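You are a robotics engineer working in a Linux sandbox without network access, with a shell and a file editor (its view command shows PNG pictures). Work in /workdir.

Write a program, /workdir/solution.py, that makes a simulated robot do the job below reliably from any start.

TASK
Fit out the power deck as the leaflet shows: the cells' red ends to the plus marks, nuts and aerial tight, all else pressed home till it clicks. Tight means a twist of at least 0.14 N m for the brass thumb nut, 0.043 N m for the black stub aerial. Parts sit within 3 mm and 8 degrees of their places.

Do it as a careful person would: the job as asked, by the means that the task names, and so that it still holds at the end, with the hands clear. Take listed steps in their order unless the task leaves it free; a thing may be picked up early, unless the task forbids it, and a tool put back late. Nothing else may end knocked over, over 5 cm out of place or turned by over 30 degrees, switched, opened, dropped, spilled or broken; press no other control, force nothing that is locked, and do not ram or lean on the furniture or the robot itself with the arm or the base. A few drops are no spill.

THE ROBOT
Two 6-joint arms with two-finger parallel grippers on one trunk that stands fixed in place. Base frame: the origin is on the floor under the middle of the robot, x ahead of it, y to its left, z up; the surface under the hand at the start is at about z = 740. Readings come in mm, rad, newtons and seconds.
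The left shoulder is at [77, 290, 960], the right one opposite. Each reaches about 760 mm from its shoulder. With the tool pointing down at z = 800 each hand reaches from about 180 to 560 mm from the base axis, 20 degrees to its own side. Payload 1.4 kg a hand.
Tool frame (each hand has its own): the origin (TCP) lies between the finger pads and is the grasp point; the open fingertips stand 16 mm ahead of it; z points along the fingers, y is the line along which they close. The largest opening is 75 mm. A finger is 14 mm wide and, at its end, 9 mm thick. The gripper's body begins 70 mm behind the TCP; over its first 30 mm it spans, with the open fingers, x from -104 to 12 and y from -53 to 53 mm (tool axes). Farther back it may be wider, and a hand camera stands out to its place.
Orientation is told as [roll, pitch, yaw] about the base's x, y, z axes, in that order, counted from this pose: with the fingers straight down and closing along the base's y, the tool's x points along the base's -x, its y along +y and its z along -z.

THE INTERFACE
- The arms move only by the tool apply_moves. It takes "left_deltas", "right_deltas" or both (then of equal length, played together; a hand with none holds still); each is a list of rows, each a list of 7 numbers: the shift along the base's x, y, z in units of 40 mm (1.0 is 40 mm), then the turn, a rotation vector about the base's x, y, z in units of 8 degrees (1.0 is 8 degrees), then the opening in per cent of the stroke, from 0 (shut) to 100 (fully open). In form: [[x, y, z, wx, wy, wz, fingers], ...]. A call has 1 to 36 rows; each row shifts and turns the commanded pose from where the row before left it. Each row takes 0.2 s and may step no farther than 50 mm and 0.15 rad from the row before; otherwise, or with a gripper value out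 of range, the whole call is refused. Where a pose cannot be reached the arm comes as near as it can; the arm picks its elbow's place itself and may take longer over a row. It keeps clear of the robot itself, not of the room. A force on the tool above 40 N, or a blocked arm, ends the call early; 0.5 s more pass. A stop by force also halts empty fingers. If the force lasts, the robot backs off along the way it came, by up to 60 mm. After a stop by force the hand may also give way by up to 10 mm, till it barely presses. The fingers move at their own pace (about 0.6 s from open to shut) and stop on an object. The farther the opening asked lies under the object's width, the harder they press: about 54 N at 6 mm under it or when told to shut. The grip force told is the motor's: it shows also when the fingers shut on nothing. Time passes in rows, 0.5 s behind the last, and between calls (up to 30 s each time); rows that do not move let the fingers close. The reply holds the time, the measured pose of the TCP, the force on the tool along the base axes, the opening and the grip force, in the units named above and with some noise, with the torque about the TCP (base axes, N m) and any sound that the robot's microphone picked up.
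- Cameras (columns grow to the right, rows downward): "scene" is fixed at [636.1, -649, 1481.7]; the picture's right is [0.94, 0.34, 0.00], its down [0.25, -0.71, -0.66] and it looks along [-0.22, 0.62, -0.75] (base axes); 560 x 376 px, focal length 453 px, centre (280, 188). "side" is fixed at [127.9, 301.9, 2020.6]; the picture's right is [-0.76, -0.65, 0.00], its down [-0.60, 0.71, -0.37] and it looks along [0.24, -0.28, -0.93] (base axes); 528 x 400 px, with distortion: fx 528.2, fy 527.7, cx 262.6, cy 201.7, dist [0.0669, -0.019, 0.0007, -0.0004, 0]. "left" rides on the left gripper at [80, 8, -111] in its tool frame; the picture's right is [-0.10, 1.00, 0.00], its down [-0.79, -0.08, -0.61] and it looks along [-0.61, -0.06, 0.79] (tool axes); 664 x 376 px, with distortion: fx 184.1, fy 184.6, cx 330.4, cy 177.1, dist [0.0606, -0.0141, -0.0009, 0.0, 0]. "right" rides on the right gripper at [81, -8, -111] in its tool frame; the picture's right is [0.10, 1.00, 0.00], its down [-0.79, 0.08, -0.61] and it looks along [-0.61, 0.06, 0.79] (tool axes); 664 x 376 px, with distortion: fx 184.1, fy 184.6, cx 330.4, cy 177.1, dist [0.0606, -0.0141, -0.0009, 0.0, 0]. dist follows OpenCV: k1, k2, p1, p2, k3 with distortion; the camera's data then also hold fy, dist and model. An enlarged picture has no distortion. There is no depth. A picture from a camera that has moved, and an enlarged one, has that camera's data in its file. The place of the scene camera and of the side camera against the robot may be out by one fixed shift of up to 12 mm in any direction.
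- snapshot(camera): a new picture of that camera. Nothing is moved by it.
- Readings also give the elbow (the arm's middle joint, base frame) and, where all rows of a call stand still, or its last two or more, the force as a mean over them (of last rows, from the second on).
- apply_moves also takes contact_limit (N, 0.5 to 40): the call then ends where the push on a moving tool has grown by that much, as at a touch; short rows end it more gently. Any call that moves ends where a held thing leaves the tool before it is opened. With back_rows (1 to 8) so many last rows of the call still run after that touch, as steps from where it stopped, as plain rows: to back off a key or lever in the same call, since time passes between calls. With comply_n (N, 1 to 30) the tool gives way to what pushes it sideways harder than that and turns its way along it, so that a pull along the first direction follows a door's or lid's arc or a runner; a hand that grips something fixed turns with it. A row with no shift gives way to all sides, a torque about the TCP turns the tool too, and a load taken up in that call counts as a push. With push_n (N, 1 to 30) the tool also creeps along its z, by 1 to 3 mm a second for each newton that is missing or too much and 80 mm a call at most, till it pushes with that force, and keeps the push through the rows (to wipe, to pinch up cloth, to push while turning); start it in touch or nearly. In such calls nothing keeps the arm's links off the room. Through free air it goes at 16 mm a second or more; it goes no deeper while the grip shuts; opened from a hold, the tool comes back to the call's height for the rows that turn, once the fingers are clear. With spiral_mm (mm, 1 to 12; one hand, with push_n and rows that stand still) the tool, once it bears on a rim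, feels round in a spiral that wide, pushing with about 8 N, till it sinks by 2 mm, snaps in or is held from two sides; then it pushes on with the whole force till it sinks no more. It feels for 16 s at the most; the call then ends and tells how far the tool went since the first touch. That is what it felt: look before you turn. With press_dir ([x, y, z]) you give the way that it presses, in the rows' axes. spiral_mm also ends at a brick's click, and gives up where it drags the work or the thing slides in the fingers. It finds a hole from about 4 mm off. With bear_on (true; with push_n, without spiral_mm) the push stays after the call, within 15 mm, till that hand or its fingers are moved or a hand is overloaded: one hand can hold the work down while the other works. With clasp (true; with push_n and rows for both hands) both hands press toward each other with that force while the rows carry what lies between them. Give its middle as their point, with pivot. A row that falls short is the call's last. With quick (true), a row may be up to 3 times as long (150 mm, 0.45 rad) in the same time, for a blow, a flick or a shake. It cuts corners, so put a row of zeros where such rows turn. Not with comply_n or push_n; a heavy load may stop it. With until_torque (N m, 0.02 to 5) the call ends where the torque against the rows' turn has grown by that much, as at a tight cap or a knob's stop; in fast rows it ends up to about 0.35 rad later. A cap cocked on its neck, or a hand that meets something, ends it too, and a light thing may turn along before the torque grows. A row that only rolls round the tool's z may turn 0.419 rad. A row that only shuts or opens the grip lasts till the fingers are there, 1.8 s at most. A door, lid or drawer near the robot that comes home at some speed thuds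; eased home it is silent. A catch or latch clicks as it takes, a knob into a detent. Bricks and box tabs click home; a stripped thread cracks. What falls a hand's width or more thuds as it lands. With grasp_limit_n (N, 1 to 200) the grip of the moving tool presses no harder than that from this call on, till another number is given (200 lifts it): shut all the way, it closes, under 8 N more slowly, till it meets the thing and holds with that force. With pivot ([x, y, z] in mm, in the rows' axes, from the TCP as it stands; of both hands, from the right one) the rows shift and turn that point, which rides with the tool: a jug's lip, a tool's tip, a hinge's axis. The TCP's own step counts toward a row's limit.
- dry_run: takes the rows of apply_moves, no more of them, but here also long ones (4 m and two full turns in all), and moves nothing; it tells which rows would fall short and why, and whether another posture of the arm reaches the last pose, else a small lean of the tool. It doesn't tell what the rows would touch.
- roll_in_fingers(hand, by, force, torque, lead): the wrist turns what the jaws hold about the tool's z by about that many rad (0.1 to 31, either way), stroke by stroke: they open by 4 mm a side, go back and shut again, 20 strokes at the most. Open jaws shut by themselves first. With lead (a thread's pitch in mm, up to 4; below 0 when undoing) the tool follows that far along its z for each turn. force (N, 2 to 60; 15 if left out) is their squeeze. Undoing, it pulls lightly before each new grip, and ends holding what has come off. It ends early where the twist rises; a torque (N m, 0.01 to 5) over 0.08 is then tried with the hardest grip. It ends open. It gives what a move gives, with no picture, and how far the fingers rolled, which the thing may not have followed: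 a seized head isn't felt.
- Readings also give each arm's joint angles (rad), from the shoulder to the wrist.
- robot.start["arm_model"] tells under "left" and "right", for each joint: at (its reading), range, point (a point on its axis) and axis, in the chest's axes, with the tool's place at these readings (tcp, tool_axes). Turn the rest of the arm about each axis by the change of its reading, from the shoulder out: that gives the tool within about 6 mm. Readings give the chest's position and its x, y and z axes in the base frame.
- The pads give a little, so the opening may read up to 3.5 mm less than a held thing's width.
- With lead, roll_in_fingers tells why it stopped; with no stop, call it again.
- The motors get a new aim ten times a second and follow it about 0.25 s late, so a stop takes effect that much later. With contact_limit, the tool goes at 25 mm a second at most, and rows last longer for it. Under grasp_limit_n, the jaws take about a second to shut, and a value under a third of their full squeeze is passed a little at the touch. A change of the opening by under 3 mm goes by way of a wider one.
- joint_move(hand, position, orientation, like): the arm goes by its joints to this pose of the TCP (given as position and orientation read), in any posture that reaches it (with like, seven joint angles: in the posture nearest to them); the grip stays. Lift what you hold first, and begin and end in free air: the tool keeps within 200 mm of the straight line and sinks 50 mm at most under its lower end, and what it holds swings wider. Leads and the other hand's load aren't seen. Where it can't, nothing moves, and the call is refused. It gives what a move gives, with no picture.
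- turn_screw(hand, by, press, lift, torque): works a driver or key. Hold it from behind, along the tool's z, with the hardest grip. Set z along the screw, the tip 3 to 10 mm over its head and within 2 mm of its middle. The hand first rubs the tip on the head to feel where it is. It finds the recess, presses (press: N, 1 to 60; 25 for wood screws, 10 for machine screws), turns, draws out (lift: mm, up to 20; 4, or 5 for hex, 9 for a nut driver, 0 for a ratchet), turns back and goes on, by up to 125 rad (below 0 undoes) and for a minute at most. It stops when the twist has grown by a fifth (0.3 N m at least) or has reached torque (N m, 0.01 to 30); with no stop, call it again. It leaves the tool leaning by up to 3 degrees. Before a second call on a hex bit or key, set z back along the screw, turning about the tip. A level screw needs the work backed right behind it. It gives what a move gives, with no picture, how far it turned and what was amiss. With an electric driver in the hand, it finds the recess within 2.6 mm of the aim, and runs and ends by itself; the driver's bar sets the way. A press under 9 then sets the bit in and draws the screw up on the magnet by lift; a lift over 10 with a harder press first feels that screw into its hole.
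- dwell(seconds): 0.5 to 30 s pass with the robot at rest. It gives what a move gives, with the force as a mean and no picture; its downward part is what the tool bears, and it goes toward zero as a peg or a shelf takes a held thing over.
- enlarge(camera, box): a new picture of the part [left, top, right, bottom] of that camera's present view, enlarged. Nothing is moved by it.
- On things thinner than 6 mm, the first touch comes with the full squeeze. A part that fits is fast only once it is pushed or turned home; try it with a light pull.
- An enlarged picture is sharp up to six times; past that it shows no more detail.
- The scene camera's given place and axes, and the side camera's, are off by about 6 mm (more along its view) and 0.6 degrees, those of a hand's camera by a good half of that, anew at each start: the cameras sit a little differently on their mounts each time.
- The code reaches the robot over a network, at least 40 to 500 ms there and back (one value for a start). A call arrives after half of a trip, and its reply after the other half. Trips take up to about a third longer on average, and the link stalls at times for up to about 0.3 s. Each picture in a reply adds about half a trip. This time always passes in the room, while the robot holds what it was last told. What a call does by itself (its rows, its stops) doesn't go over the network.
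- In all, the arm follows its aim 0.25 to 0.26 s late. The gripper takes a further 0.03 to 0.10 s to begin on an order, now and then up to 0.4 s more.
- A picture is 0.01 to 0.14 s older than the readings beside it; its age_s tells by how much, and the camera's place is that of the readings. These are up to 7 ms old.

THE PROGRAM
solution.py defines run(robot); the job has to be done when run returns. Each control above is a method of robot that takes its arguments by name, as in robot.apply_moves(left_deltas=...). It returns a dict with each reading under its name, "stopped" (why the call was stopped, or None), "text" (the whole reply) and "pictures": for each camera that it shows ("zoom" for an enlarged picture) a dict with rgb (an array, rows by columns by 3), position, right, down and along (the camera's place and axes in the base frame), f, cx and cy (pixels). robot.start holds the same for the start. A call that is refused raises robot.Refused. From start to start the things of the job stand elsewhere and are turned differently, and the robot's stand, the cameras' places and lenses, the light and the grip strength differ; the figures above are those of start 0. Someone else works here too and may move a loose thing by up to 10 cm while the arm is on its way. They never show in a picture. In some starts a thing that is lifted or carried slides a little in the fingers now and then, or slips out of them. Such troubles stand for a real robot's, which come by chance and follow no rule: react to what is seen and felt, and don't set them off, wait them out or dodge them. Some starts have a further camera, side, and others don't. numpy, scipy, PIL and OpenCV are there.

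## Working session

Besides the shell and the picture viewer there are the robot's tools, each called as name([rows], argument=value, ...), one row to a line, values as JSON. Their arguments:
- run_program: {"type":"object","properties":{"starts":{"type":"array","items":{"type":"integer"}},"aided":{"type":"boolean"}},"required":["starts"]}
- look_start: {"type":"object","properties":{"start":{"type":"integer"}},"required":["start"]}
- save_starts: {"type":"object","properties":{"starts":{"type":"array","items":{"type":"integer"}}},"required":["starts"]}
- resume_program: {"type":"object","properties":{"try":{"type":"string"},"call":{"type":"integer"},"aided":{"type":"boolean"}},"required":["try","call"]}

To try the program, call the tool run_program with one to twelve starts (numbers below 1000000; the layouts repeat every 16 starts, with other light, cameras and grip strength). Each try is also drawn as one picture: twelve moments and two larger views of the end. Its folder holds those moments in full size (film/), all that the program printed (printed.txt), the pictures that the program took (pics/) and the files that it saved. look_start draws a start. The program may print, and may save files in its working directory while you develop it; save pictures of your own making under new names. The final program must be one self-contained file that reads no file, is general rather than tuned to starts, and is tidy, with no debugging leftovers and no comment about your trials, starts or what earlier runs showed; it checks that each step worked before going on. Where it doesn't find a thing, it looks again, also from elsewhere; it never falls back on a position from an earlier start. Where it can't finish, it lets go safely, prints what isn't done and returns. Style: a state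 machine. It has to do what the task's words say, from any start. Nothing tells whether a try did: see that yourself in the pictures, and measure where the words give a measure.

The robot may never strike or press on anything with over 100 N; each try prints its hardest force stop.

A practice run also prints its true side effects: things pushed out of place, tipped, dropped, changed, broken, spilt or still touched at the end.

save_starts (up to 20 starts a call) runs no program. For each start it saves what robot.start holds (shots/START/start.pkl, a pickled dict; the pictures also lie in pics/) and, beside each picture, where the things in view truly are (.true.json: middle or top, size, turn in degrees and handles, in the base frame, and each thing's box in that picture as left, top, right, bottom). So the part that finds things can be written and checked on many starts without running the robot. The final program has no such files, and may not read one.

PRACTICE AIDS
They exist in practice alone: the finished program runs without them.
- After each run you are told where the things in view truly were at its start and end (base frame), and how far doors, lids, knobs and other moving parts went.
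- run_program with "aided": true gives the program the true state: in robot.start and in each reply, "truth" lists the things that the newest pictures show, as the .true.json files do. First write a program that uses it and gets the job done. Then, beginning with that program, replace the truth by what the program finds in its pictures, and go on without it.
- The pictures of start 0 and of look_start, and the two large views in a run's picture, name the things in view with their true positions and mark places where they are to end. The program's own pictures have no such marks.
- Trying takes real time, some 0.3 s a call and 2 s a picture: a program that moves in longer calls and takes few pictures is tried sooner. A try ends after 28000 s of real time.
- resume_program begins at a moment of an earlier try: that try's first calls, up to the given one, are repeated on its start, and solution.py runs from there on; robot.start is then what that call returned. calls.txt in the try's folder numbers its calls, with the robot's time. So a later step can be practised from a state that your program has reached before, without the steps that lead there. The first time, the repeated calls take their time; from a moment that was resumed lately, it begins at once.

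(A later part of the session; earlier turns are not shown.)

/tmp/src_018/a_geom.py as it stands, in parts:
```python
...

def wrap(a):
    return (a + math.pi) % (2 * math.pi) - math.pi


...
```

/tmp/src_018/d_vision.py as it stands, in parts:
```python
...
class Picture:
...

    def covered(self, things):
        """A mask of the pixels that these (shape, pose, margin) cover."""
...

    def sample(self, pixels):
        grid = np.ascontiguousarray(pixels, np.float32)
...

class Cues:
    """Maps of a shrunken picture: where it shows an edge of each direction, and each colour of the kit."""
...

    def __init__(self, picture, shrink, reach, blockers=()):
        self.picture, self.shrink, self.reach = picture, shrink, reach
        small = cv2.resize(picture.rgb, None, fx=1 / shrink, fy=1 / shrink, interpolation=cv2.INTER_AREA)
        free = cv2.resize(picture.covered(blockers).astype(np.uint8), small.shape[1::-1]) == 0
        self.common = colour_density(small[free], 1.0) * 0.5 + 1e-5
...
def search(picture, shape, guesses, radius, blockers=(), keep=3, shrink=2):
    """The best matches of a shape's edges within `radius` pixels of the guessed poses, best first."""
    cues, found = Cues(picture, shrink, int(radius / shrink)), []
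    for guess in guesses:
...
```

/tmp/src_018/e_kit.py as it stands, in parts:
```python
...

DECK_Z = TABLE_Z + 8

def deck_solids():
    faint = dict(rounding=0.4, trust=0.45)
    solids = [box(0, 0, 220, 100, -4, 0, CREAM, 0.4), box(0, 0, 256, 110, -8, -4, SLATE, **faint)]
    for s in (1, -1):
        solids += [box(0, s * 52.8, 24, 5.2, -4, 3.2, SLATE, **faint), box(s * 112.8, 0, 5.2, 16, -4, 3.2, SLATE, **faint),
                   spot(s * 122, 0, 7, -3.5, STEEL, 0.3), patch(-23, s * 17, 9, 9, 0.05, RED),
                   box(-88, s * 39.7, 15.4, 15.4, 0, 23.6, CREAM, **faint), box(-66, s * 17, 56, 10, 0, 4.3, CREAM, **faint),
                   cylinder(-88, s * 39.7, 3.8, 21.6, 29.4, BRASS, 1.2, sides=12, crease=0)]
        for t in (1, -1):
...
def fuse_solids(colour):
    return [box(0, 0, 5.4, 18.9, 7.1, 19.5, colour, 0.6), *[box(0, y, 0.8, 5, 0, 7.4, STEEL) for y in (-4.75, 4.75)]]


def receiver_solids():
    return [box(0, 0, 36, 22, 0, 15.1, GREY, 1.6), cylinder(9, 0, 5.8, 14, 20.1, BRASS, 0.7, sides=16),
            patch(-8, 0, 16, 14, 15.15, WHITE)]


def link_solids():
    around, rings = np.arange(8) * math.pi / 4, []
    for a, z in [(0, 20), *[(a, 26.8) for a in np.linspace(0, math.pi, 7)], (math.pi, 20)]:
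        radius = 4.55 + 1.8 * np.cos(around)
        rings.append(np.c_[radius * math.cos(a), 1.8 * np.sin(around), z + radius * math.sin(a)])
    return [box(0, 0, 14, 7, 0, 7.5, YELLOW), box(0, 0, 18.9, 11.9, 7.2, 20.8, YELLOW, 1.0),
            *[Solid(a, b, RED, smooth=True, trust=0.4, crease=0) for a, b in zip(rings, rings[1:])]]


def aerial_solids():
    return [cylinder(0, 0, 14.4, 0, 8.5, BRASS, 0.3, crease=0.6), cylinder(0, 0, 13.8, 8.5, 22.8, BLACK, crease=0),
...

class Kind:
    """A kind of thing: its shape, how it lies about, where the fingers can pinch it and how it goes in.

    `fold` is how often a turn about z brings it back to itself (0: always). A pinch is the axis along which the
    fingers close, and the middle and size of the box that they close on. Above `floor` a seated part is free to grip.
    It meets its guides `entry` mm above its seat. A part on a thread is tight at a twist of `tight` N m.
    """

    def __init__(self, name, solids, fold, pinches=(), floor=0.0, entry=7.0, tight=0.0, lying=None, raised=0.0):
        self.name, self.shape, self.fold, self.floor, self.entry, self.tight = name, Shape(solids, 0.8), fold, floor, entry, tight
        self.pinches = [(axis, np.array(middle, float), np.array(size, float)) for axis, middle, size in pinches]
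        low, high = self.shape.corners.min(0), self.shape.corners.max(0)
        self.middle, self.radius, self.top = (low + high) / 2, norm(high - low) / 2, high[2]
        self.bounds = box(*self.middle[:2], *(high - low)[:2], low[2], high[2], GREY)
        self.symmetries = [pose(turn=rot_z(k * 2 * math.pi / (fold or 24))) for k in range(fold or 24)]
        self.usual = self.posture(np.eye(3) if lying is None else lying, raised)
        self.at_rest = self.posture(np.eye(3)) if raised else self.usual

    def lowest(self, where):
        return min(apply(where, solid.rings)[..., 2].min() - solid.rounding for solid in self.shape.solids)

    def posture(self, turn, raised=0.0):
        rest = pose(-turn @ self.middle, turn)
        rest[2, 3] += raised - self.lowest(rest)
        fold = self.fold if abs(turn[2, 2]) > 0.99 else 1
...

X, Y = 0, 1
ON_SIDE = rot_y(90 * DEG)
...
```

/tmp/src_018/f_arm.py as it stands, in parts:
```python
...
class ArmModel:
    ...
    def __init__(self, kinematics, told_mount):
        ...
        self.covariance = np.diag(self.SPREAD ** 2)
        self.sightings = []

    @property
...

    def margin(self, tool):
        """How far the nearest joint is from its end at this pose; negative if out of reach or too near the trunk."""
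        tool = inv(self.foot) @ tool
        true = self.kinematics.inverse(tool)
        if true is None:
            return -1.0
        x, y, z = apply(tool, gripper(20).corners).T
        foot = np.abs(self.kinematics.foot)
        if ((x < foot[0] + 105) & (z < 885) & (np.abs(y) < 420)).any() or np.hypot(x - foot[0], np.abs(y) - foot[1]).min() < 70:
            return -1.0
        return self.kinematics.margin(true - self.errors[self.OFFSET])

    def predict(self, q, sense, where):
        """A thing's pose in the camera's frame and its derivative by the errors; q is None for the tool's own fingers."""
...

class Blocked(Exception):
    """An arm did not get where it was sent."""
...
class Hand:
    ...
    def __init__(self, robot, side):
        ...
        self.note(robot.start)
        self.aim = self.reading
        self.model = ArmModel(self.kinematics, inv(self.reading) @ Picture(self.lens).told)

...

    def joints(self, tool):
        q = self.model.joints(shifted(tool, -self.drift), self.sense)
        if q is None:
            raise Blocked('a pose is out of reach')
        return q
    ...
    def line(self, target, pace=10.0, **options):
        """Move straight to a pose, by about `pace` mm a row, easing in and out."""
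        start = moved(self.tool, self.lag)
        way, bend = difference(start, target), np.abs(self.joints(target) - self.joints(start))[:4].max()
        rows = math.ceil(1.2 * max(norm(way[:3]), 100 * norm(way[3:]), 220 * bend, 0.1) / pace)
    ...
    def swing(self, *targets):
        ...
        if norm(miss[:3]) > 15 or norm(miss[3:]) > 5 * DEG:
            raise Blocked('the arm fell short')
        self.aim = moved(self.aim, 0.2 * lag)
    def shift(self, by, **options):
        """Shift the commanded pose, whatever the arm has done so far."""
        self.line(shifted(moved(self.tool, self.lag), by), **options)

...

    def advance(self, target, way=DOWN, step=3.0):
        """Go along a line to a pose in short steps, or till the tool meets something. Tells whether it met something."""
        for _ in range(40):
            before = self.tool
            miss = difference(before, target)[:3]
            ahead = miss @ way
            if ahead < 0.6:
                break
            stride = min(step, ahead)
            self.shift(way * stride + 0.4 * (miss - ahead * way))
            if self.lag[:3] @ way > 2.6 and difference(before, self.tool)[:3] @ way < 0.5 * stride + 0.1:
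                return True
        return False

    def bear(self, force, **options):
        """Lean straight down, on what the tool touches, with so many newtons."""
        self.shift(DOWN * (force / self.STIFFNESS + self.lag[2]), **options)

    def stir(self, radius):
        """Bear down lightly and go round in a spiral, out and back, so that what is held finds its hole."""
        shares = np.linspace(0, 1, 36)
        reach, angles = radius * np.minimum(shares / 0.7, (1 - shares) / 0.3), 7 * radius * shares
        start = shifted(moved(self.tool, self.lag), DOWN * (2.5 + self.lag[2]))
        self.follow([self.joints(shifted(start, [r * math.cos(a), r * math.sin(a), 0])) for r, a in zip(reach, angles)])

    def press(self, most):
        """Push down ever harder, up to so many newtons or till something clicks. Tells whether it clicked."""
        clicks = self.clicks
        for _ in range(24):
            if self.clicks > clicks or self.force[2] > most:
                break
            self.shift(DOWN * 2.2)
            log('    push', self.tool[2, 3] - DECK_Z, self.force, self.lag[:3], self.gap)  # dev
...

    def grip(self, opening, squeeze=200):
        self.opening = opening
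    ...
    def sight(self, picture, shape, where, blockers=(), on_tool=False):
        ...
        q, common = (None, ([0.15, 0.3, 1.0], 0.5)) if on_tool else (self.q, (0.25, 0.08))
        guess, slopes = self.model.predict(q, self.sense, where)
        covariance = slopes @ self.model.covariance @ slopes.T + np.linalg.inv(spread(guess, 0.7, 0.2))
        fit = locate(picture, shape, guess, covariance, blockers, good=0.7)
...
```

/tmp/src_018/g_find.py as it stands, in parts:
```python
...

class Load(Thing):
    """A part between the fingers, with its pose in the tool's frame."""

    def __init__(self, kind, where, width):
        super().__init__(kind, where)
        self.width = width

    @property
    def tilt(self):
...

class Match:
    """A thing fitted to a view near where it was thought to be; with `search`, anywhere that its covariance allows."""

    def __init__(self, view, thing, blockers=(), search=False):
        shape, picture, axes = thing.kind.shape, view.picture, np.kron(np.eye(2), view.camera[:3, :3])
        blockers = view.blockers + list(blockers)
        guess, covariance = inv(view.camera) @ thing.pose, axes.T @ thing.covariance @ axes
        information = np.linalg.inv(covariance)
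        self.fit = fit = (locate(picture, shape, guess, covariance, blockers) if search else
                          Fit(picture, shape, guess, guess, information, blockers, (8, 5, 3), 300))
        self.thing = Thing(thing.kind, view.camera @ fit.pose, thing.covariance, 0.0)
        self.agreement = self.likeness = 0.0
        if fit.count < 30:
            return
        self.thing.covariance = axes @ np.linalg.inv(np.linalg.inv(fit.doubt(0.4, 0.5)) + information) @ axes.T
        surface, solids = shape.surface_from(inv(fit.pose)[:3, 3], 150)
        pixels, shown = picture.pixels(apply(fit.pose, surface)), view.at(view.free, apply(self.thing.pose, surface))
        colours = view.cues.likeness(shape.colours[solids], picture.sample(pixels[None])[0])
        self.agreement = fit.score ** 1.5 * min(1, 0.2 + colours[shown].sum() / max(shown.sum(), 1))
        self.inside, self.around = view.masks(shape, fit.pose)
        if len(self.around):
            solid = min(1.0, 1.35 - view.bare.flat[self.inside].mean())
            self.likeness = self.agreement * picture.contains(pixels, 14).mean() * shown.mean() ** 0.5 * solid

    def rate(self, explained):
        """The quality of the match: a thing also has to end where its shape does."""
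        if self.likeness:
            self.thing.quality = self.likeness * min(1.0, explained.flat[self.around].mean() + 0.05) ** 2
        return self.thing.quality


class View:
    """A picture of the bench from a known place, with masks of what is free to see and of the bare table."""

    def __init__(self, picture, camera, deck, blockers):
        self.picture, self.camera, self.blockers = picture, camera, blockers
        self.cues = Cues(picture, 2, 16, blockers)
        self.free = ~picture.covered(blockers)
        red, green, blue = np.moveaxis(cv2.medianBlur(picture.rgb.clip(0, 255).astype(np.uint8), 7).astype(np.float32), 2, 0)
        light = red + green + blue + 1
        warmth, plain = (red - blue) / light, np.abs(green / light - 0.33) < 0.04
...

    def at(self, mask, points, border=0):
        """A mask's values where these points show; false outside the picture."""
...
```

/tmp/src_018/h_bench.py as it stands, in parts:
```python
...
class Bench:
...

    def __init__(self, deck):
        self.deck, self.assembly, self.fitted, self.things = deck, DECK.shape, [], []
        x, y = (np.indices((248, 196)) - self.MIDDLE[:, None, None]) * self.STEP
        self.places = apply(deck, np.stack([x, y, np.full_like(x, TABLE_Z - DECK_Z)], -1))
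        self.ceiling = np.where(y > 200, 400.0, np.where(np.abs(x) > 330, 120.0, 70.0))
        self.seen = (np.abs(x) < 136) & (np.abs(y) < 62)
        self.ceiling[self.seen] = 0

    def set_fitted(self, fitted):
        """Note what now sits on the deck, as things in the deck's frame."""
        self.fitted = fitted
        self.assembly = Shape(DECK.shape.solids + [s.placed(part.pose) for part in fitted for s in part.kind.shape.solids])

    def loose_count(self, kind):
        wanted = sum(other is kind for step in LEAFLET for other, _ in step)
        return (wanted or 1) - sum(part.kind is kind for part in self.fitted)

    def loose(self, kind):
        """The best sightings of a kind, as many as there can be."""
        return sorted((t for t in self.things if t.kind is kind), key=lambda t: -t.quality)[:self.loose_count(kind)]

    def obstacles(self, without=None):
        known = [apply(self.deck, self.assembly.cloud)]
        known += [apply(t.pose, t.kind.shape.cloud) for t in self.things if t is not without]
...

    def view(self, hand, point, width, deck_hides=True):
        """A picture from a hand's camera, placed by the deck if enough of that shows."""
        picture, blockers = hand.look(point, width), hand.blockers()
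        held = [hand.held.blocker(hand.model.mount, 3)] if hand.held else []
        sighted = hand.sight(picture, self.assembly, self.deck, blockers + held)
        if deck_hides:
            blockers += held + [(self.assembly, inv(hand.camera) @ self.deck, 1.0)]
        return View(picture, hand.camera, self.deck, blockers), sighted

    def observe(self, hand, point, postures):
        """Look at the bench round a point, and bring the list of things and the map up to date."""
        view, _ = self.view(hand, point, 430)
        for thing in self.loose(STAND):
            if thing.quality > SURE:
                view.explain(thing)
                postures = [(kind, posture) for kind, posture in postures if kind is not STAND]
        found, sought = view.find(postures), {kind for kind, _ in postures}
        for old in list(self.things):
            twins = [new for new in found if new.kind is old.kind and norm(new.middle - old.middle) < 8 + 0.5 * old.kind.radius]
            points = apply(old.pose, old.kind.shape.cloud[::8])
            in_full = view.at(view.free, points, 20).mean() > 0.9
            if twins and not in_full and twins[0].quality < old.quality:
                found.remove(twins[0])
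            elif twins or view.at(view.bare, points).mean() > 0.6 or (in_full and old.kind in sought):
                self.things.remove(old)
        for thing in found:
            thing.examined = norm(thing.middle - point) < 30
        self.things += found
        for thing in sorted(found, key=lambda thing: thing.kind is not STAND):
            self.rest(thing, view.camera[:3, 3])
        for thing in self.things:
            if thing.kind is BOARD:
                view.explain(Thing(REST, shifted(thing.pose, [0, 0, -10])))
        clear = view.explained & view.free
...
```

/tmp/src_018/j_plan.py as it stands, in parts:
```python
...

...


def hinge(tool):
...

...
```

```bash
cd /workdir; cat > /tmp/e1.py <<'E'
import sys; sys.path.insert(0,'/workdir/dev')
from ed import *
f='src/e_kit.py'
sub(f,"DECK_Z = TABLE_Z + 8","DECK_Z = TABLE_Z + 9")
sub(f,"box(0, 0, 220, 100, -4, 0, CREAM, 0.4), box(0, 0, 256, 110, -8, -4, SLATE, **faint)","box(0, 0, 220, 100, -5, 0, CREAM, 0.4), box(0, 0, 256, 110, -9, -5, SLATE, **faint)")
sub(f,"-4, 3.2, SLATE","-5, 3.2, SLATE",9)
sub(f,"spot(s * 122, 0, 7, -3.5,","spot(s * 122, 0, 7, -4.3,")
sub(f,"15.4, 15.4, 0, 23.6, CREAM","15.4, 15.4, 0, 23.3, CREAM")
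sub(f,"3.8, 21.6, 29.4, BRASS","3.8, 21.3, 29.1, BRASS")
sub(f,"box(0, 0, 5.4, 18.9, 7.1, 19.5, colour, 0.6), *[box(0, y, 0.8, 5, 0, 7.4, STEEL)","box(0, 0, 5.4, 18.9, 7.5, 19.9, colour, 0.6), *[box(0, y, 0.8, 5, 0, 7.8, STEEL)")
between(f,"def receiver_solids","def aerial_solids",'''def receiver_solids():
    return [box(0, 0, 35.65, 21.8, 0, 14.95, GREY, 1.6), cylinder(8.9, 0, 5.75, 14, 19.9, BRASS, 0.7, sides=16),
            patch(-7.9, 0, 15.85, 13.85, 15, WHITE)]


def link_solids():
    around, rings = np.arange(8) * math.pi / 4, []
    for a, z in [(0, 20.2), *[(a, 27.1) for a in np.linspace(0, math.pi, 7)], (math.pi, 20.2)]:
        radius = 4.6 + 1.8 * np.cos(around)
        rings.append(np.c_[radius * math.cos(a), 1.8 * np.sin(around), z + radius * math.sin(a)])
    return [box(0, 0, 14.15, 7.1, 0, 7.6, YELLOW), box(0, 0, 19.1, 12, 7.3, 21, YELLOW, 1.0),
            *[Solid(a, b, RED, smooth=True, trust=0.4, crease=0) for a, b in zip(rings, rings[1:])]]


''')
between(f,"class Kind:","    def lowest",'''class Kind:
    """A kind of thing: its shape, how it lies about, where the fingers can pinch it and how it goes in.

    `fold` is how often a turn about z brings it back to itself (0: always). A pinch is the axis along which the
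    fingers close, and the middle and size of the box that they close on. Above `floor` a seated part is free to grip.
    It meets its guides `entry` mm above its seat, and is pressed home at `button`, by default the middle of its top.
    """

    def __init__(self, name, solids, fold, pinches=(), floor=0.0, entry=7.0, button=None, thread=None, lying=None, raised=0.0):
        self.name, self.shape, self.fold, self.floor, self.entry, self.thread = name, Shape(solids, 0.8), fold, floor, entry, thread
        self.pinches = [(axis, np.array(middle, float), np.array(size, float)) for axis, middle, size in pinches]
        low, high = self.shape.corners.min(0), self.shape.corners.max(0)
        self.middle, self.radius, self.top = (low + high) / 2, norm(high - low) / 2, high[2]
        self.button = button or (0, 0, self.top)
        self.bounds = box(*self.middle[:2], *(high - low)[:2], low[2], high[2], GREY)
        self.symmetries = [pose(turn=rot_z(k * 2 * math.pi / (fold or 24))) for k in range(fold or 24)]
        self.usual = self.posture(np.eye(3) if lying is None else lying, raised)
        self.at_rest = self.posture(np.eye(3)) if raised else self.usual

    @property
    def clicks(self):
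        return self is not BOARD and not self.thread

''')
between(f,"X, Y = 0, 1",None,'''class Thread:
    """How a part is screwed down: the width that the fingers close on, their squeeze in newtons as the threads meet
    and for the last turn, and the twist in N m that is asked for."""

    def __init__(self, width, starting_grip, final_grip, tight):
        self.width, self.starting_grip, self.final_grip, self.tight = width, starting_grip, final_grip, tight


class Seat:
    """Where a part belongs: on the deck itself, or on the part in another seat. `beside` is a free spot as high."""

    def __init__(self, kind, place, on=None, beside=(0, 0, 0)):
        self.kind, self.pose, self.on, self.beside = kind, pose(place), on, beside


X, Y = 0, 1
DECK = Kind('deck', deck_solids(), 1)
STAND = Kind('stand', stand_solids(), 1)
STAND_BASE = Shape(stand_solids()[:1])
REST = Kind('board rest', rest_solids(), 2)
BOARD = Kind('board', board_solids(), 1, [(Y, (22, -1, 5.2), (17, 47.3, 7)), (X, (-29, 14, 5.2), (45.7, 21, 7))], 1.7, 8.5,
             button=(-4, -16, 8.7), raised=10)
NUT = Kind('thumb nut', nut_solids(), 0, [(Y, (0, 0, 13.5), (5, 22.2, 8.4))], 10.3, 6.8, thread=Thread(22.2, 12, 200, 0.14))
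CELL = Kind('cell', cell_solids(), 1, [(Y, (0, 0, 9), (16, 18, 9))], 2, 15.5)
CLAMP = Kind('clamp', clamp_solids(), 2, [(X, (0, 0, 5.3), (16, 16, 10))], 0.5, 5.8)
CHARGER = Kind('charger', charger_solids(), 1, [(Y, (7, 0, 12.4), (10, 13.9, 7)), (X, (1.9, 0, 12.2), (29.8, 9, 6.4))], 8.8)
DRIVER = Kind('driver', driver_solids(), 2, [(axis, (0, 0, 14.6), (13.9, 13.9, 10.5)) for axis in (X, Y)], 8.8)
RELAY = Kind('relay', relay_solids(), 2, [(axis, (0, 0, 16), (17.8, 15.8, 17)) for axis in (X, Y)], 8)
FUSES = RED_FUSE, BLUE_FUSE = [
    Kind(name, fuse_solids(colour), 2, [(Y, (0, 0, 13.7), (5.4, 18.9, 12.4))], 4, lying=rot_y(90 * DEG))
    for name, colour in (('red fuse', RED), ('blue fuse', BLUE))]
RECEIVER = Kind('receiver', receiver_solids(), 1, [(Y, (0, 0, 8.5), (16, 21.8, 11)), (X, (0, 0, 8.5), (35.7, 16, 11))], 3, 5.7,
                button=(-9, 0, 15))
LINK = Kind('arming link', link_solids(), 2, [(axis, (0, 0, 14), (19.1, 12, 12)) for axis in (Y, X)], 7.5)
AERIAL = Kind('aerial', aerial_solids(), 0, [(Y, (0, 0, 15), (4, 13.8, 14))], 8.5, 5, thread=Thread(13.8, 8, 38, 0.043))

# The leaflet, step by step
BOARD_SEAT, RECEIVER_SEAT = Seat(BOARD, (46, 19, 8)), Seat(RECEIVER, (30, -33, 0))
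LEAFLET = [[BOARD_SEAT],
           [Seat(NUT, (-6, 0, 9.7), beside=(12.5, 0, 0)), Seat(NUT, (98, 0, 9.7), beside=(-12.5, 0, 0))],
           [Seat(CELL, (-66, 17, 4.3)), Seat(CELL, (-66, -17, 4.3))],
           [Seat(CLAMP, (-88, 0, 23.3))],
           [Seat(CHARGER, (26, 14, 1.7), BOARD_SEAT), *[Seat(DRIVER, (x, 14, 1.7), BOARD_SEAT) for x in (-44, -14)]],
           [Seat(BLUE_FUSE, (-4, -16, 1.7), BOARD_SEAT), Seat(RED_FUSE, (-26, -16, 1.7), BOARD_SEAT),
            Seat(RELAY, (22, -17, 1.7), BOARD_SEAT)],
           [RECEIVER_SEAT],
           [Seat(LINK, (74, -33, 0)), Seat(AERIAL, (9, 0, 15.1), RECEIVER_SEAT, beside=(-17, 0, 0))]]
SEATS = [seat for step in LEAFLET for seat in step]
KINDS = list(dict.fromkeys(seat.kind for seat in SEATS))

# Upright faces of the jig that a fuse's blades can be pushed against: x points out of each
WALLS = [pose(place, rot_z(facing * DEG)) for z in (-3, -1.2) for s in (1, -1) for place, facing in (
    *[((x, s * 55.4, z), s * 90) for x in (-106, 0, 106)], *[((s * 115.4, y, z), 90 - s * 90) for y in (-45.8, 45.8)])]
''')

f='src/f_arm.py'
sub(f,"        self.sightings = []\n","        self.sightings, self.barred = [], []\n")
between(f,"    def margin(self, tool):","    def predict",'''    def margin(self, tool):
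        """How far the nearest joint is from its end at this pose; negative if the arm cannot or could not get there."""
        told = inv(self.foot) @ tool
        true = self.kinematics.inverse(told)
        if true is None or any(norm(tool[:3, 3] - other[:3, 3]) < 20 and apart(tool, other) < 25 for other in self.barred):
            return -1.0
        x, y, z = apply(told, gripper(20).corners).T
        x, y, shoulder = x - self.kinematics.foot[0], np.abs(y), abs(self.kinematics.foot[1])
        if (((x < 105) & (z < 885) & (y < 420)) | ((x < 60) & (y < shoulder + 30)) | (np.hypot(x, y - shoulder) < 70)).any():
            return -1.0
        return self.kinematics.margin(true - self.errors[self.OFFSET])

''')
between(f,"class Blocked","    def joints(self, tool):\n        q = self.model",'''class Trouble(Exception):
    """An arm did not get where it was sent, or a hand lost what it held."""


class Ear:
    """Keeps count of the clicks of parts going home and the pops of parts coming loose."""

    def __init__(self):
        self.snaps = self.pops = 0
        self.last_pop = None

    def hear(self, sounds, place):
        self.snaps += sounds.count('snap') + sounds.count('click')
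        self.pops += sounds.count('pop')
        self.last_pop = place if 'pop' in sounds else self.last_pop

    @property
    def clicked(self):
        return self.snaps - self.pops


class Hand:
    """One arm with its gripper and camera.

    `aim` is the commanded pose, `sense` the side of its play that each joint lies on, and `drift` what the last
    picture showed of an error that the model does not explain.
    """

    STROKE = 75.0
    STIFFNESS = 2.2        # newtons for each mm that the commanded pose lies beyond a touch
    WRIST_STIFFNESS = 10   # N m for each rad
    GIVE = 0.16            # mm for each newton that the arm bends unseen by its motors

    def __init__(self, robot, side, ear):
        self.robot, self.side, self.ear = robot, side, ear
        self.kinematics = Kinematics(robot.start, side)
        self.lens = robot.start['pictures'][side]
        self.q, self.sense, self.drift = np.array(robot.start[side + '_joint angles'])[JOINTS], np.zeros(6), np.zeros(3)
        self.opening, self.balance, self.held = self.STROKE, np.ones(3), None
        self.note(robot.start)
        self.aim = self.reading
        self.model = ArmModel(self.kinematics, inv(self.reading) @ Picture(self.lens).told)

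    def note(self, reply, corners=()):
        """Take in a reply; `corners` are joint readings that the arm has passed on its way."""
        self.time, self.gap, self.squeeze = reply['t'], reply[self.side + '_finger_gap'], reply[self.side + '_grip_force']
        self.force = np.array(reply.get(self.side + '_mean force', reply[self.side + '_contact_force']))
        self.torque = np.array(reply[self.side + '_wrist_torque'])
        self.reading = tool_pose(reply[self.side + '_position'], reply[self.side + '_orientation'])
        self.ear.hear(reply.get('heard', ''), self.reading[:3, 3])
        now = self.kinematics.inverse(self.reading)
        for q in (*corners, np.array(reply[self.side + '_joint angles'])[JOINTS] if now is None else now):
            self.q, self.sense = q, np.clip(self.sense + (q - self.q) / (0.1 * DEG), -1, 1)

    @property
    def bent(self):
        """The shift by which the arm gives way as it presses down."""
        return -DOWN * self.GIVE * max(0.0, self.force[2] - 1.5)

    @property
    def tool(self):
        return shifted(self.model.tool(self.q, self.sense), self.drift + self.bent)

    @property
    def camera(self):
        return self.tool @ self.model.mount

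    @property
    def lag(self):
        """The shift and turn by which the commanded pose lies beyond the readings."""
        return (difference(self.reading, self.aim).reshape(2, 3) @ self.model.foot[:3, :3].T).ravel()

    @property
    def commanded(self):
        """Where the tool would be if nothing held it back."""
        return moved(shifted(self.tool, -self.bent), self.lag)

    @property
    def twist(self):
        """The torque with which the last joint turns clockwise, reckoned from how far it stays behind."""
        return self.WRIST_STIFFNESS * self.kinematics.axes[5, 2] * (self.q[5] - self.kinematics.inverse(self.aim)[5])

    @property
    def calibrated(self):
        return len(self.model.sightings) > 4

    @property
    def home(self):
        """A pose out of the way of the work and of the other arm."""
        side = np.sign(self.kinematics.foot[1])
        return self.model.foot @ pose(self.kinematics.foot + [175, side * 130, 1000], rot_z(side * 0.5) @ TOOL_DOWN)

    def play(self, steps, corners=(), **options):
        """Send steps of the commanded pose, in mm and rad along the axes of the readings."""
        percent = float(np.clip(100 * self.opening / self.STROKE, 0, 100))
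        for first in range(0, len(steps), 36):
            batch = steps[first:first + 36]
            rows = [[*(step[:3] / 40).tolist(), *(step[3:] / (8 * DEG)).tolist(), percent] for step in batch]
            reply = self.robot.apply_moves(**{self.side + '_deltas': rows}, **options)
            self.note(reply, [q for row, q in corners if first <= row < first + 36])
            self.aim = functools.reduce(moved, batch, self.aim)
            why = reply['stopped'] or next((key for key in reply if 'out of reach' in key), '')
            if why or 'heard' in reply: log('   said', why[:90], reply.get('heard', ''))  # dev
            if why:
                self.aim = self.reading
            if self.held and self.gap < self.held.width - 5:
                raise Trouble('a part slipped out of the fingers')
            if why and (self.held or 'left the tool' not in why):
                raise Trouble(why)
            if why:
                break

''')
sub(f,"raise Blocked('a pose","raise Trouble('a pose")
sub(f,"        start = moved(self.tool, self.lag)\n","        start = self.commanded\n")
sub(f,"            raise Blocked('the arm fell short')","            self.aim = self.reading\n            raise Trouble('the arm fell short')")
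sub(f,"self.line(shifted(moved(self.tool, self.lag), by), **options)","self.line(shifted(self.commanded, by), **options)")
between(f,"    def advance(","    def grip(",'''    def advance(self, target, way=DOWN, step=3.0):
        """Go along a line to a pose in short steps, or till the tool meets something. Tells whether it met something."""
        free = np.clip(self.force[2], 1, 3)
        for _ in range(40):
            before = self.tool
            miss = difference(before, target)[:3]
            ahead = miss @ way
            if ahead < 0.6:
                break
            stride = min(step, ahead)
            self.shift(way * stride + 0.4 * (miss - ahead * way))
            held_back = self.lag[:3] @ way > 2.6 and difference(before, self.tool)[:3] @ way < 0.5 * stride + 0.1
            if held_back or self.force[2] > free + 2.8:
                return True
        return False

    def bear(self, force):
        """Lean straight down, on what the tool touches, with about so many newtons."""
        for _ in range(3):
            if abs(force - self.force[2]) > 1.3:
                self.shift(DOWN * np.clip((force - self.force[2]) / self.STIFFNESS, -10, 3))

    def press(self, most):
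        """Push down ever harder, up to so many newtons or till something clicks."""
        snaps = self.ear.snaps
        for _ in range(20):
            if self.ear.snaps > snaps or self.force[2] > most:
                break
            self.shift(DOWN * 2.2)
            log('    push', self.tool[2, 3] - DECK_Z, self.force, self.lag[:3], self.gap)  # dev

''')
sub(f,"        guess, slopes = self.model.predict(q, self.sense, where)\n","        where = where if on_tool else shifted(where, -self.bent)\n        guess, slopes = self.model.predict(q, self.sense, where)\n")

f='src/d_vision.py'
between(f,"    def covered(self, things):","    def sample",'''    def painted(self, things):
        """The colour of what these (shape, pose, margin) show at each pixel, or -1; higher solids hide lower ones."""
        colours = np.full(self.size[::-1], -1, np.int8)
        for shape, where, margin in things:
            for solid in sorted(shape.solids, key=lambda solid: solid.rings[..., 2].max()):
                seen = apply(where, solid.rings.reshape(-1, 3))
                if seen[:, 2].max() > 20:
                    hull = cv2.convexHull(np.clip(np.round(self.pixels(seen)), -2e4, 2e4).astype(np.int32))
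                    rim = max(1, round(2 * (margin + solid.rounding) * self.f / seen[:, 2].max()))
                    cv2.fillConvexPoly(colours, hull, solid.colour)
                    cv2.polylines(colours, [hull], True, solid.colour, rim)
        return colours

    def covered(self, things):
        return self.painted(things) >= 0

''')
sub(f,"def __init__(self, picture, shrink, reach, blockers=()):","def __init__(self, picture, shrink, reach, hidden):")
sub(f,"cv2.resize(picture.covered(blockers).astype(np.uint8), small","cv2.resize(hidden.astype(np.uint8), small")
sub(f,"Cues(picture, shrink, int(radius / shrink)), []","Cues(picture, shrink, int(radius / shrink), picture.covered([])), []")
E
python3 /tmp/e1.py; python3 - <<'E'
import pickle
s=pickle.load(open('/workdir/shots/0/start.pkl','rb')); print(s['t'], s['left_grip_force'])
E
```

```text
0.0 0.0
```

```bash
cd /workdir; cat > /tmp/q.py <<'E'
import sys,glob,collections,re; sys.path.insert(0,'/workdir/dev')
from data import *
S=collections.Counter()
for run in sorted(glob.glob('/workdir/runs/01[3-7]_*')):
    try: cs=calls(run.split('/')[-1])
    except Exception as e: continue
    for n,name,kw,r,dt in cs:
        if r.get('stopped'): S[re.sub(r'[-\d.]+','#',r['stopped'])[:250]]+=1
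for k,v in S.items(): print(v,k)
for n,name,kw,r,dt in calls('018_start64')[262:267]:
    print(n,name,{k:(len(v),np.round(np.sum(v,0),2)) if isinstance(v,list) else v for k,v in kw.items()},r.get('stopped'),r.get('left_finger_gap'),r.get('left_grip_force'))
E
python3 /tmp/q.py
```

```text
25 stopped in row # (right hand): the force on the tool changed by as much as was asked; the commanded pose now lies on the row's line, as far along as the tool got
29 stopped in row # (left hand): the force on the tool changed by as much as was asked; the commanded pose now lies on the row's line, as far along as the tool got
2 the grip shut on nothing
3 stopped in row # (left hand): the held thing left the tool; the commanded pose is now the measured one
5 stopped in row # (left hand): the torque grew by the amount asked; the commanded pose is now the measured one
2 stopped in row # (right hand): the torque grew by the amount asked; the commanded pose is now the measured one
1 stopped in row # (right hand): the force on the tool passed its limit at # N (the readings are from after the stop); the commanded pose is now the measured one
262 apply_moves {'right_deltas': (1, array([ 0.  ,  0.  ,  0.  ,  0.  ,  0.  ,  0.  , 38.93])), 'grasp_limit_n': 200} None 12.3 0.0
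263 apply_moves {'right_deltas': (27, array([-1.7000e-01, -3.0000e-02, -7.0000e-02,  3.1000e-01, -1.3600e+00,
        2.7030e+01,  1.0512e+03]))} None 12.3 0.1
264 apply_moves {'right_deltas': (1, array([0., 0., 0., 0., 0., 0., 0.])), 'grasp_limit_n': 12} None 12.3 0.0
265 apply_moves {'right_deltas': (27, array([  0.17,   0.05,   0.07,  -0.31,   1.35, -27.01,   0.  ]))} stopped in row 22 (right hand): the held thing left the tool; the commanded pose is now the measured one 12.3 0.1
266 apply_moves {'right_deltas': (1, array([ 0.  ,  0.  ,  0.  ,  0.  ,  0.  ,  0.  , 15.07])), 'grasp_limit_n': 200} None 12.3 0.1
```

```bash
cd /workdir; cat > /tmp/e2.py <<'E'
import sys; sys.path.insert(0,'/workdir/dev')
from ed import *
f='src/d_vision.py'
sub(f,"def __init__(self, picture, shrink, reach, hidden):","def __init__(self, picture, shrink, reach, hidden=False):")
sub(f,"cv2.resize(hidden.astype(np.uint8), small","cv2.resize(np.zeros(picture.size[::-1], np.uint8) | hidden, small")
sub(f,"Cues(picture, shrink, int(radius / shrink), picture.covered([])), []","Cues(picture, shrink, int(radius / shrink)), []")
sub(f,'''class Cues:''','''def disc(radius):
    return cv2.getStructuringElement(cv2.MORPH_ELLIPSE, (2 * round(radius) + 1,) * 2)


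def grown(mask, radius):
    return cv2.dilate(mask.astype(np.uint8), disc(radius)) > 0


def strange(picture, shape, where):
    """A mask of the patches where a shape should show, but something of another colour does."""
    painted, scale = picture.painted([(shape, where, 0)]), picture.f / norm(where[:3, 3])
    odd, bins = painted >= 0, colour_bins(picture.soft)
    for colour in np.unique(painted[odd]):
        odd &= ~(grown(painted == colour, 1.5 * scale) & (APPEARANCES[colour][bins] > 2e-5))
    return grown(cv2.erode(odd.astype(np.uint8), disc(2 * scale)), 6 * scale)


class Cues:''')

f='src/g_find.py'
between(f,"class Load(Thing):","    @property\n    def tilt",'''class Load(Thing):
    """A part between the fingers, with its pose in the tool's frame; `gauged` once a touch has shown its depth."""

    def __init__(self, kind, where, width):
        super().__init__(kind, where)
        self.width, self.gauged = width, False

''')
between(f,"class Match:","    def at(self, mask",'''class Match:
    """A thing fitted to a view near where it was thought to be; with `search`, anywhere that its covariance allows."""

    def __init__(self, view, thing, blockers=(), search=False):
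        shape, picture, axes = thing.kind.shape, view.picture, np.kron(np.eye(2), view.camera[:3, :3])
        blockers = view.blockers + list(blockers)
        guess, covariance = inv(view.camera) @ thing.pose, axes.T @ thing.covariance @ axes
        information = np.linalg.inv(covariance)
        self.fit = fit = (locate(picture, shape, guess, covariance, blockers) if search else
                          Fit(picture, shape, guess, guess, information, blockers, (8, 5, 3), 300))
        self.thing = Thing(thing.kind, view.camera @ fit.pose, thing.covariance, 0.0)
        self.agreement = self.likeness = 0.0
        if fit.count < 30:
            return
        self.thing.covariance = axes @ np.linalg.inv(np.linalg.inv(fit.doubt(0.4, 0.5)) + information) @ axes.T
        surface, solids = shape.surface_from(inv(fit.pose)[:3, 3], 150)
        pixels, shown = picture.pixels(apply(fit.pose, surface)), view.at(view.free, apply(self.thing.pose, surface))
        colours = view.cues.likeness(shape.colours[solids], picture.sample(pixels[None])[0])
        self.agreement = fit.score ** 1.5 * min(1, 0.2 + colours[shown].sum() / max(shown.sum(), 1))
        self.inside, self.around = view.masks(shape, fit.pose)
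        if len(self.around):
            solid = min(1.0, 1.35 - view.table.flat[self.inside].mean())
            self.likeness = self.agreement * picture.contains(pixels, 14).mean() * shown.mean() ** 0.5 * solid
            rim = picture.soft.reshape(-1, 3)[self.around]
            unlike = view.cues.likeness(np.unique(shape.colours)[:, None], rim).max(0) < 0.5
            self.stands_out = 0.7 * unlike * (self.likeness > 0.8)

    def rate(self, explained):
        """The quality of the match: a thing also has to end where its shape does."""
        if self.likeness:
            ends = np.maximum(explained.flat[self.around], self.stands_out).mean()
            self.thing.quality = self.likeness * min(1.0, ends + 0.05) ** 2
        return self.thing.quality


class View:
    """A picture of the bench from a known place, with masks of what is free to see and of the bare table."""

    def __init__(self, picture, camera, deck, blockers, hidden):
        self.picture, self.camera, self.blockers, self.free = picture, camera, blockers, ~hidden
        self.cues = Cues(picture, 2, 16, hidden)
        red, green, blue = np.moveaxis(cv2.medianBlur(picture.rgb.clip(0, 255).astype(np.uint8), 7).astype(np.float32), 2, 0)
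        light = red + green + blue + 1
        warmth, plain = (red - blue) / light, np.abs(green / light - 0.33) < 0.04
        table_or_mat = plain & (((warmth > 0.08) & (warmth < 0.28)) | ((warmth < -0.13) & (warmth > -0.28)))
        light /= np.median(light[table_or_mat]) if table_or_mat.mean() > 0.02 else 350
        pixels = np.mgrid[:picture.size[1], :picture.size[0]][::-1].transpose(1, 2, 0)
        in_front = apply(inv(deck), ground(picture, camera, pixels))[..., 1] < 220
        bare = (table_or_mat & (light > 0.45)) | (plain & (np.abs(warmth) < 0.13) & (light > 1.05) & in_front)
        _, labels, sizes, _ = cv2.connectedComponentsWithStats(bare.astype(np.uint8), connectivity=4)
        self.bare = bare & (sizes[labels, cv2.CC_STAT_AREA] > 2500)
        self.table, self.explained = self.bare & table_or_mat, self.bare | hidden

''')

f='src/h_bench.py'
between(f,"    def __init__(self, deck):","    def loose(self",'''    def __init__(self, deck):
        self.deck, self.assembly, self.fitted, self.things, self.doubted = deck, DECK.shape, {}, [], []
        x, y = (np.indices((248, 196)) - self.MIDDLE[:, None, None]) * self.STEP
        self.places = apply(deck, np.stack([x, y, np.full_like(x, TABLE_Z - DECK_Z)], -1))
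        self.ceiling = np.where(y > 200, 400.0, np.where(np.abs(x) > 330, 120.0, 70.0))
        self.seen = (np.abs(x) < 136) & (np.abs(y) < 62)
        self.ceiling[self.seen] = 0

    def goal(self, seat):
        return self.deck @ self.fitted.get(seat.on, np.eye(4)) @ seat.pose

    def set_fitted(self, seat, where):
        """Note the pose of the part in a seat, or None for an empty one."""
        self.fitted.pop(seat, None)
        if where is not None:
            self.fitted[seat] = inv(self.deck) @ where
        parts = [solid.placed(place) for other, place in self.fitted.items() for solid in other.kind.shape.solids]
        self.assembly = Shape(DECK.shape.solids + parts)

    def loose_count(self, kind):
        return sum(seat.kind is kind and seat not in self.fitted for seat in SEATS) if kind in KINDS else 1

''')
between(f,"    def view(self, hand","    def observe",'''    def view(self, hand, point, width, deck_hides=True):
        """A picture from a hand's camera, placed by the deck if enough of that shows."""
        picture, blockers = hand.look(point, width), hand.blockers()
        held = [hand.held.blocker(hand.model.mount, 3)] if hand.held else []
        hand.sight(picture, self.assembly, self.deck, blockers + held)
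        hidden, deck = picture.covered(blockers), inv(hand.camera) @ self.deck
        if deck_hides:
            hidden |= picture.covered([(self.assembly, deck, 1.0)]) & ~strange(picture, self.assembly, deck)
            blockers += [(self.assembly, deck, -0.3)]
        return View(picture, hand.camera, self.deck, blockers, hidden)

    def measure_board(self, hand):
        """Measure where the board has come to lie, since it has some play on its studs."""
        board = Thing(BOARD, self.deck @ self.fitted[BOARD_SEAT])
        picture = hand.look(board.middle, 210)
        nuts = [Thing(NUT, self.goal(seat)).blocker(hand.camera) for seat in self.fitted if seat.kind is NUT]
        blockers = hand.blockers() + nuts
        if hand.sight(picture, DECK.shape, self.deck, blockers + [board.blocker(hand.camera, 1.5)]):
            guess = inv(hand.camera) @ board.pose
            fit = Fit(picture, BOARD.shape, guess, guess, spread(guess, 1, [0.2, 0.2, 0.7]), blockers, (10, 6, 4, 3))
            where = at_height(hand.camera @ fit.pose, hand.camera, board.pose[2, 3])
            log('board', fit.score, fit.count, untwist(inv(self.goal(BOARD_SEAT)) @ hand.camera @ fit.pose) / [1, 1, 1, DEG, DEG, DEG], untwist(inv(self.goal(BOARD_SEAT)) @ where)[:2])  # dev
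            if fit.score > 0.6 and apart(where, self.goal(BOARD_SEAT)) < 3:
                self.set_fitted(BOARD_SEAT, level(where, where[2, 3]))

    def raised(self, hand, point):
        """How much higher than it belongs a point of the deck shows."""
        picture, guess = hand.look(point, 110), inv(hand.camera) @ self.deck
        blockers = hand.blockers() + [hand.held.blocker(hand.model.mount, 3)]
        fit = locate(picture, self.assembly, guess, np.linalg.inv(spread(guess, [0.7, 0.7, 2], [2, 1.5, 0.3])), blockers)
        return apply(hand.camera @ fit.pose @ inv(self.deck), point)[2] - point[2]

''')
sub(f,"view, _ = self.view(hand, point, 430)","view = self.view(hand, point, 430)")
sub(f,'''            thing.examined = norm(thing.middle - point) < 30
''','''            thing.examined = norm(thing.middle - point) < 30
            thing.quality *= 0.7 ** sum(other.kind is thing.kind and other.near(thing, -other.kind.radius) for other in self.doubted)
''')
f='src/a_geom.py'
sub(f,"def wrap(a):\n    return (a + math.pi) % (2 * math.pi) - math.pi\n",'''def at_height(p, camera, z):
    """The pose slid along a camera's line of sight to height z."""
    ray = p[:3, 3] - camera[:3, 3]
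    return shifted(p, ray * (z - p[2, 3]) / ray[2])
''')

f='src/j_plan.py'
between(f,"UPRIGHT_FUSE = 12 * DEG","def hinge",'')
sub(f,"np.linspace(7.5, 19, 12)","np.linspace(7.9, 19.4, 12)")
between(f,"def pivoted(","class Planner",'''def pivoted(tool, by):
    """The tool's pose in a fuse's frame once that has turned so far toward the fingers' line."""
    return turned_about(hinge(tool), rot_y(by * np.sign(slant_of(tool)))) @ tool


class Stroke:
    """A push of a fuse's blades against a wall. It leans by `lean` as they touch, and swings about their tips."""

    def __init__(self, wall, lean, tool):
        self.wall, self.lean = wall, lean
        self.angle = min(abs(slant_of(tool)), lean)
        facing = wall @ pose(turn=rot_z(0 if slant_of(tool) > 0 else math.pi))
        self.tools = [facing @ pose(turn=rot_y((lean - by) * np.sign(slant_of(tool)))) @ pivoted(tool, by)
                      for by in np.linspace(0, self.angle, 7)]
        self.after = pivoted(tool, self.angle)


class Move:
    """One hand takes a part, thought of as lying at `start`, and brings it to `goal`: a seat or a place on the table.

    A fuse may need a `stroke` on the way.
    """

    def __init__(self, cost, hand=None, grasp=None, start=None, goal=None, seat=None, stroke=None):
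        self.cost, self.hand, self.grasp, self.start = cost, hand, grasp, start
        self.goal, self.seat, self.stroke = goal, seat, stroke


''')
between(f,"    def stroke(self, hand, tool):","    def picks(self)",'''    def stroke(self, hand, tool):
        """The cost of standing up a fuse that is held so, and the best stroke to begin with."""
        best = math.inf, None
        for lean in np.radians([25, 15, 35, 45, 55]):
            model = Stroke(np.eye(4), lean, tool)
            extra = 1 + (lean / (55 * DEG)) ** 2 + 1.5 * (abs(slant_of(model.after)) / (25 * DEG)) ** 2
            for wall in WALLS:
                cost, wall = extra + 0.3 * (wall[2, 3] + 3), self.bench.deck @ wall
                for tool_there in model.tools[::3]:
                    cost += 0.5 * self.cost(hand, wall @ tool_there, 18) if cost < best[0] else 0
                if cost < best[0] and hand.model.margin(shifted(wall @ model.tools[-1], -12 * wall[:3, 0])) > 0.02:
                    best = cost, Stroke(wall, lean, tool)
        return best

    def entering(self, hand, held, width):
        """The best move that seats a part held so."""
        tilt, opening, best = math.acos(np.clip(-held[2, 2], -1, 1)), round(width + 2 * RELEASE_PLAY), Move(math.inf)
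        if tilt < (25 if self.kind in FUSES else 60 if self.kind.fold else 7) * DEG:
            for seat, symmetry in itertools.product(self.seats, self.kind.symmetries):
                goal = self.bench.goal(seat) @ symmetry
                cost = (tilt / (25 * DEG)) ** 2 + self.cost(hand, goal @ held, opening) + self.strain(hand, goal @ held)
                if cost < best.cost:
                    best = Move(cost, goal=goal, seat=seat)
        return best

    def seating(self, hand, grasp):
        """The best move that seats a part held so, with a stroke on the way if that is better."""
        best = self.entering(hand, grasp.held, grasp.width)
        if self.kind in FUSES and 8 * DEG < grasp.tilt < 95 * DEG:
            upright = self.entering(hand, pivoted(grasp.held, abs(slant_of(grasp.held))), grasp.width)
            if upright.cost + 1 < best.cost:
                cost, upright.stroke = self.stroke(hand, grasp.held)
                upright.cost += cost
                upright.cost += BIAS(grasp)  # dev
                best = min(best, upright, key=lambda move: move.cost)
        return best

    def strain(self, hand, tool):
        """A part that is screwed on wants the wrist near the middle of its range, and room to turn it."""
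        q = hand.model.joints(tool, np.zeros(6)) if self.kind.thread else None
        if q is None:
            return 0.0
        return 0.3 * q[5] ** 2 + 0.6 * sum(hand.model.margin(tool @ pose(turn=rot_z(roll))) < 0.1 for roll in (-1.5, -0.8, 0.8, 1.5))

''')
sub(f,'''            cost, goal, seat = self.seating(pick.hand, pick.grasp)
            if pick.cost + cost < best.cost:
                best = Move(pick.cost + cost, pick.hand, pick.grasp, pick.start, goal, seat)
''','''            end = self.seating(pick.hand, pick.grasp)
            if pick.cost + end.cost < best.cost:
                best = Move(pick.cost + end.cost, pick.hand, pick.grasp, pick.start, end.goal, end.seat, end.stroke)
''')
sub(f,"lambda *way: self.seating(*way)[0]","lambda *way: self.seating(*way).cost")
E
python3 /tmp/e2.py; grep -n "wrap(" src/*.py
```

```text
(no output)
```

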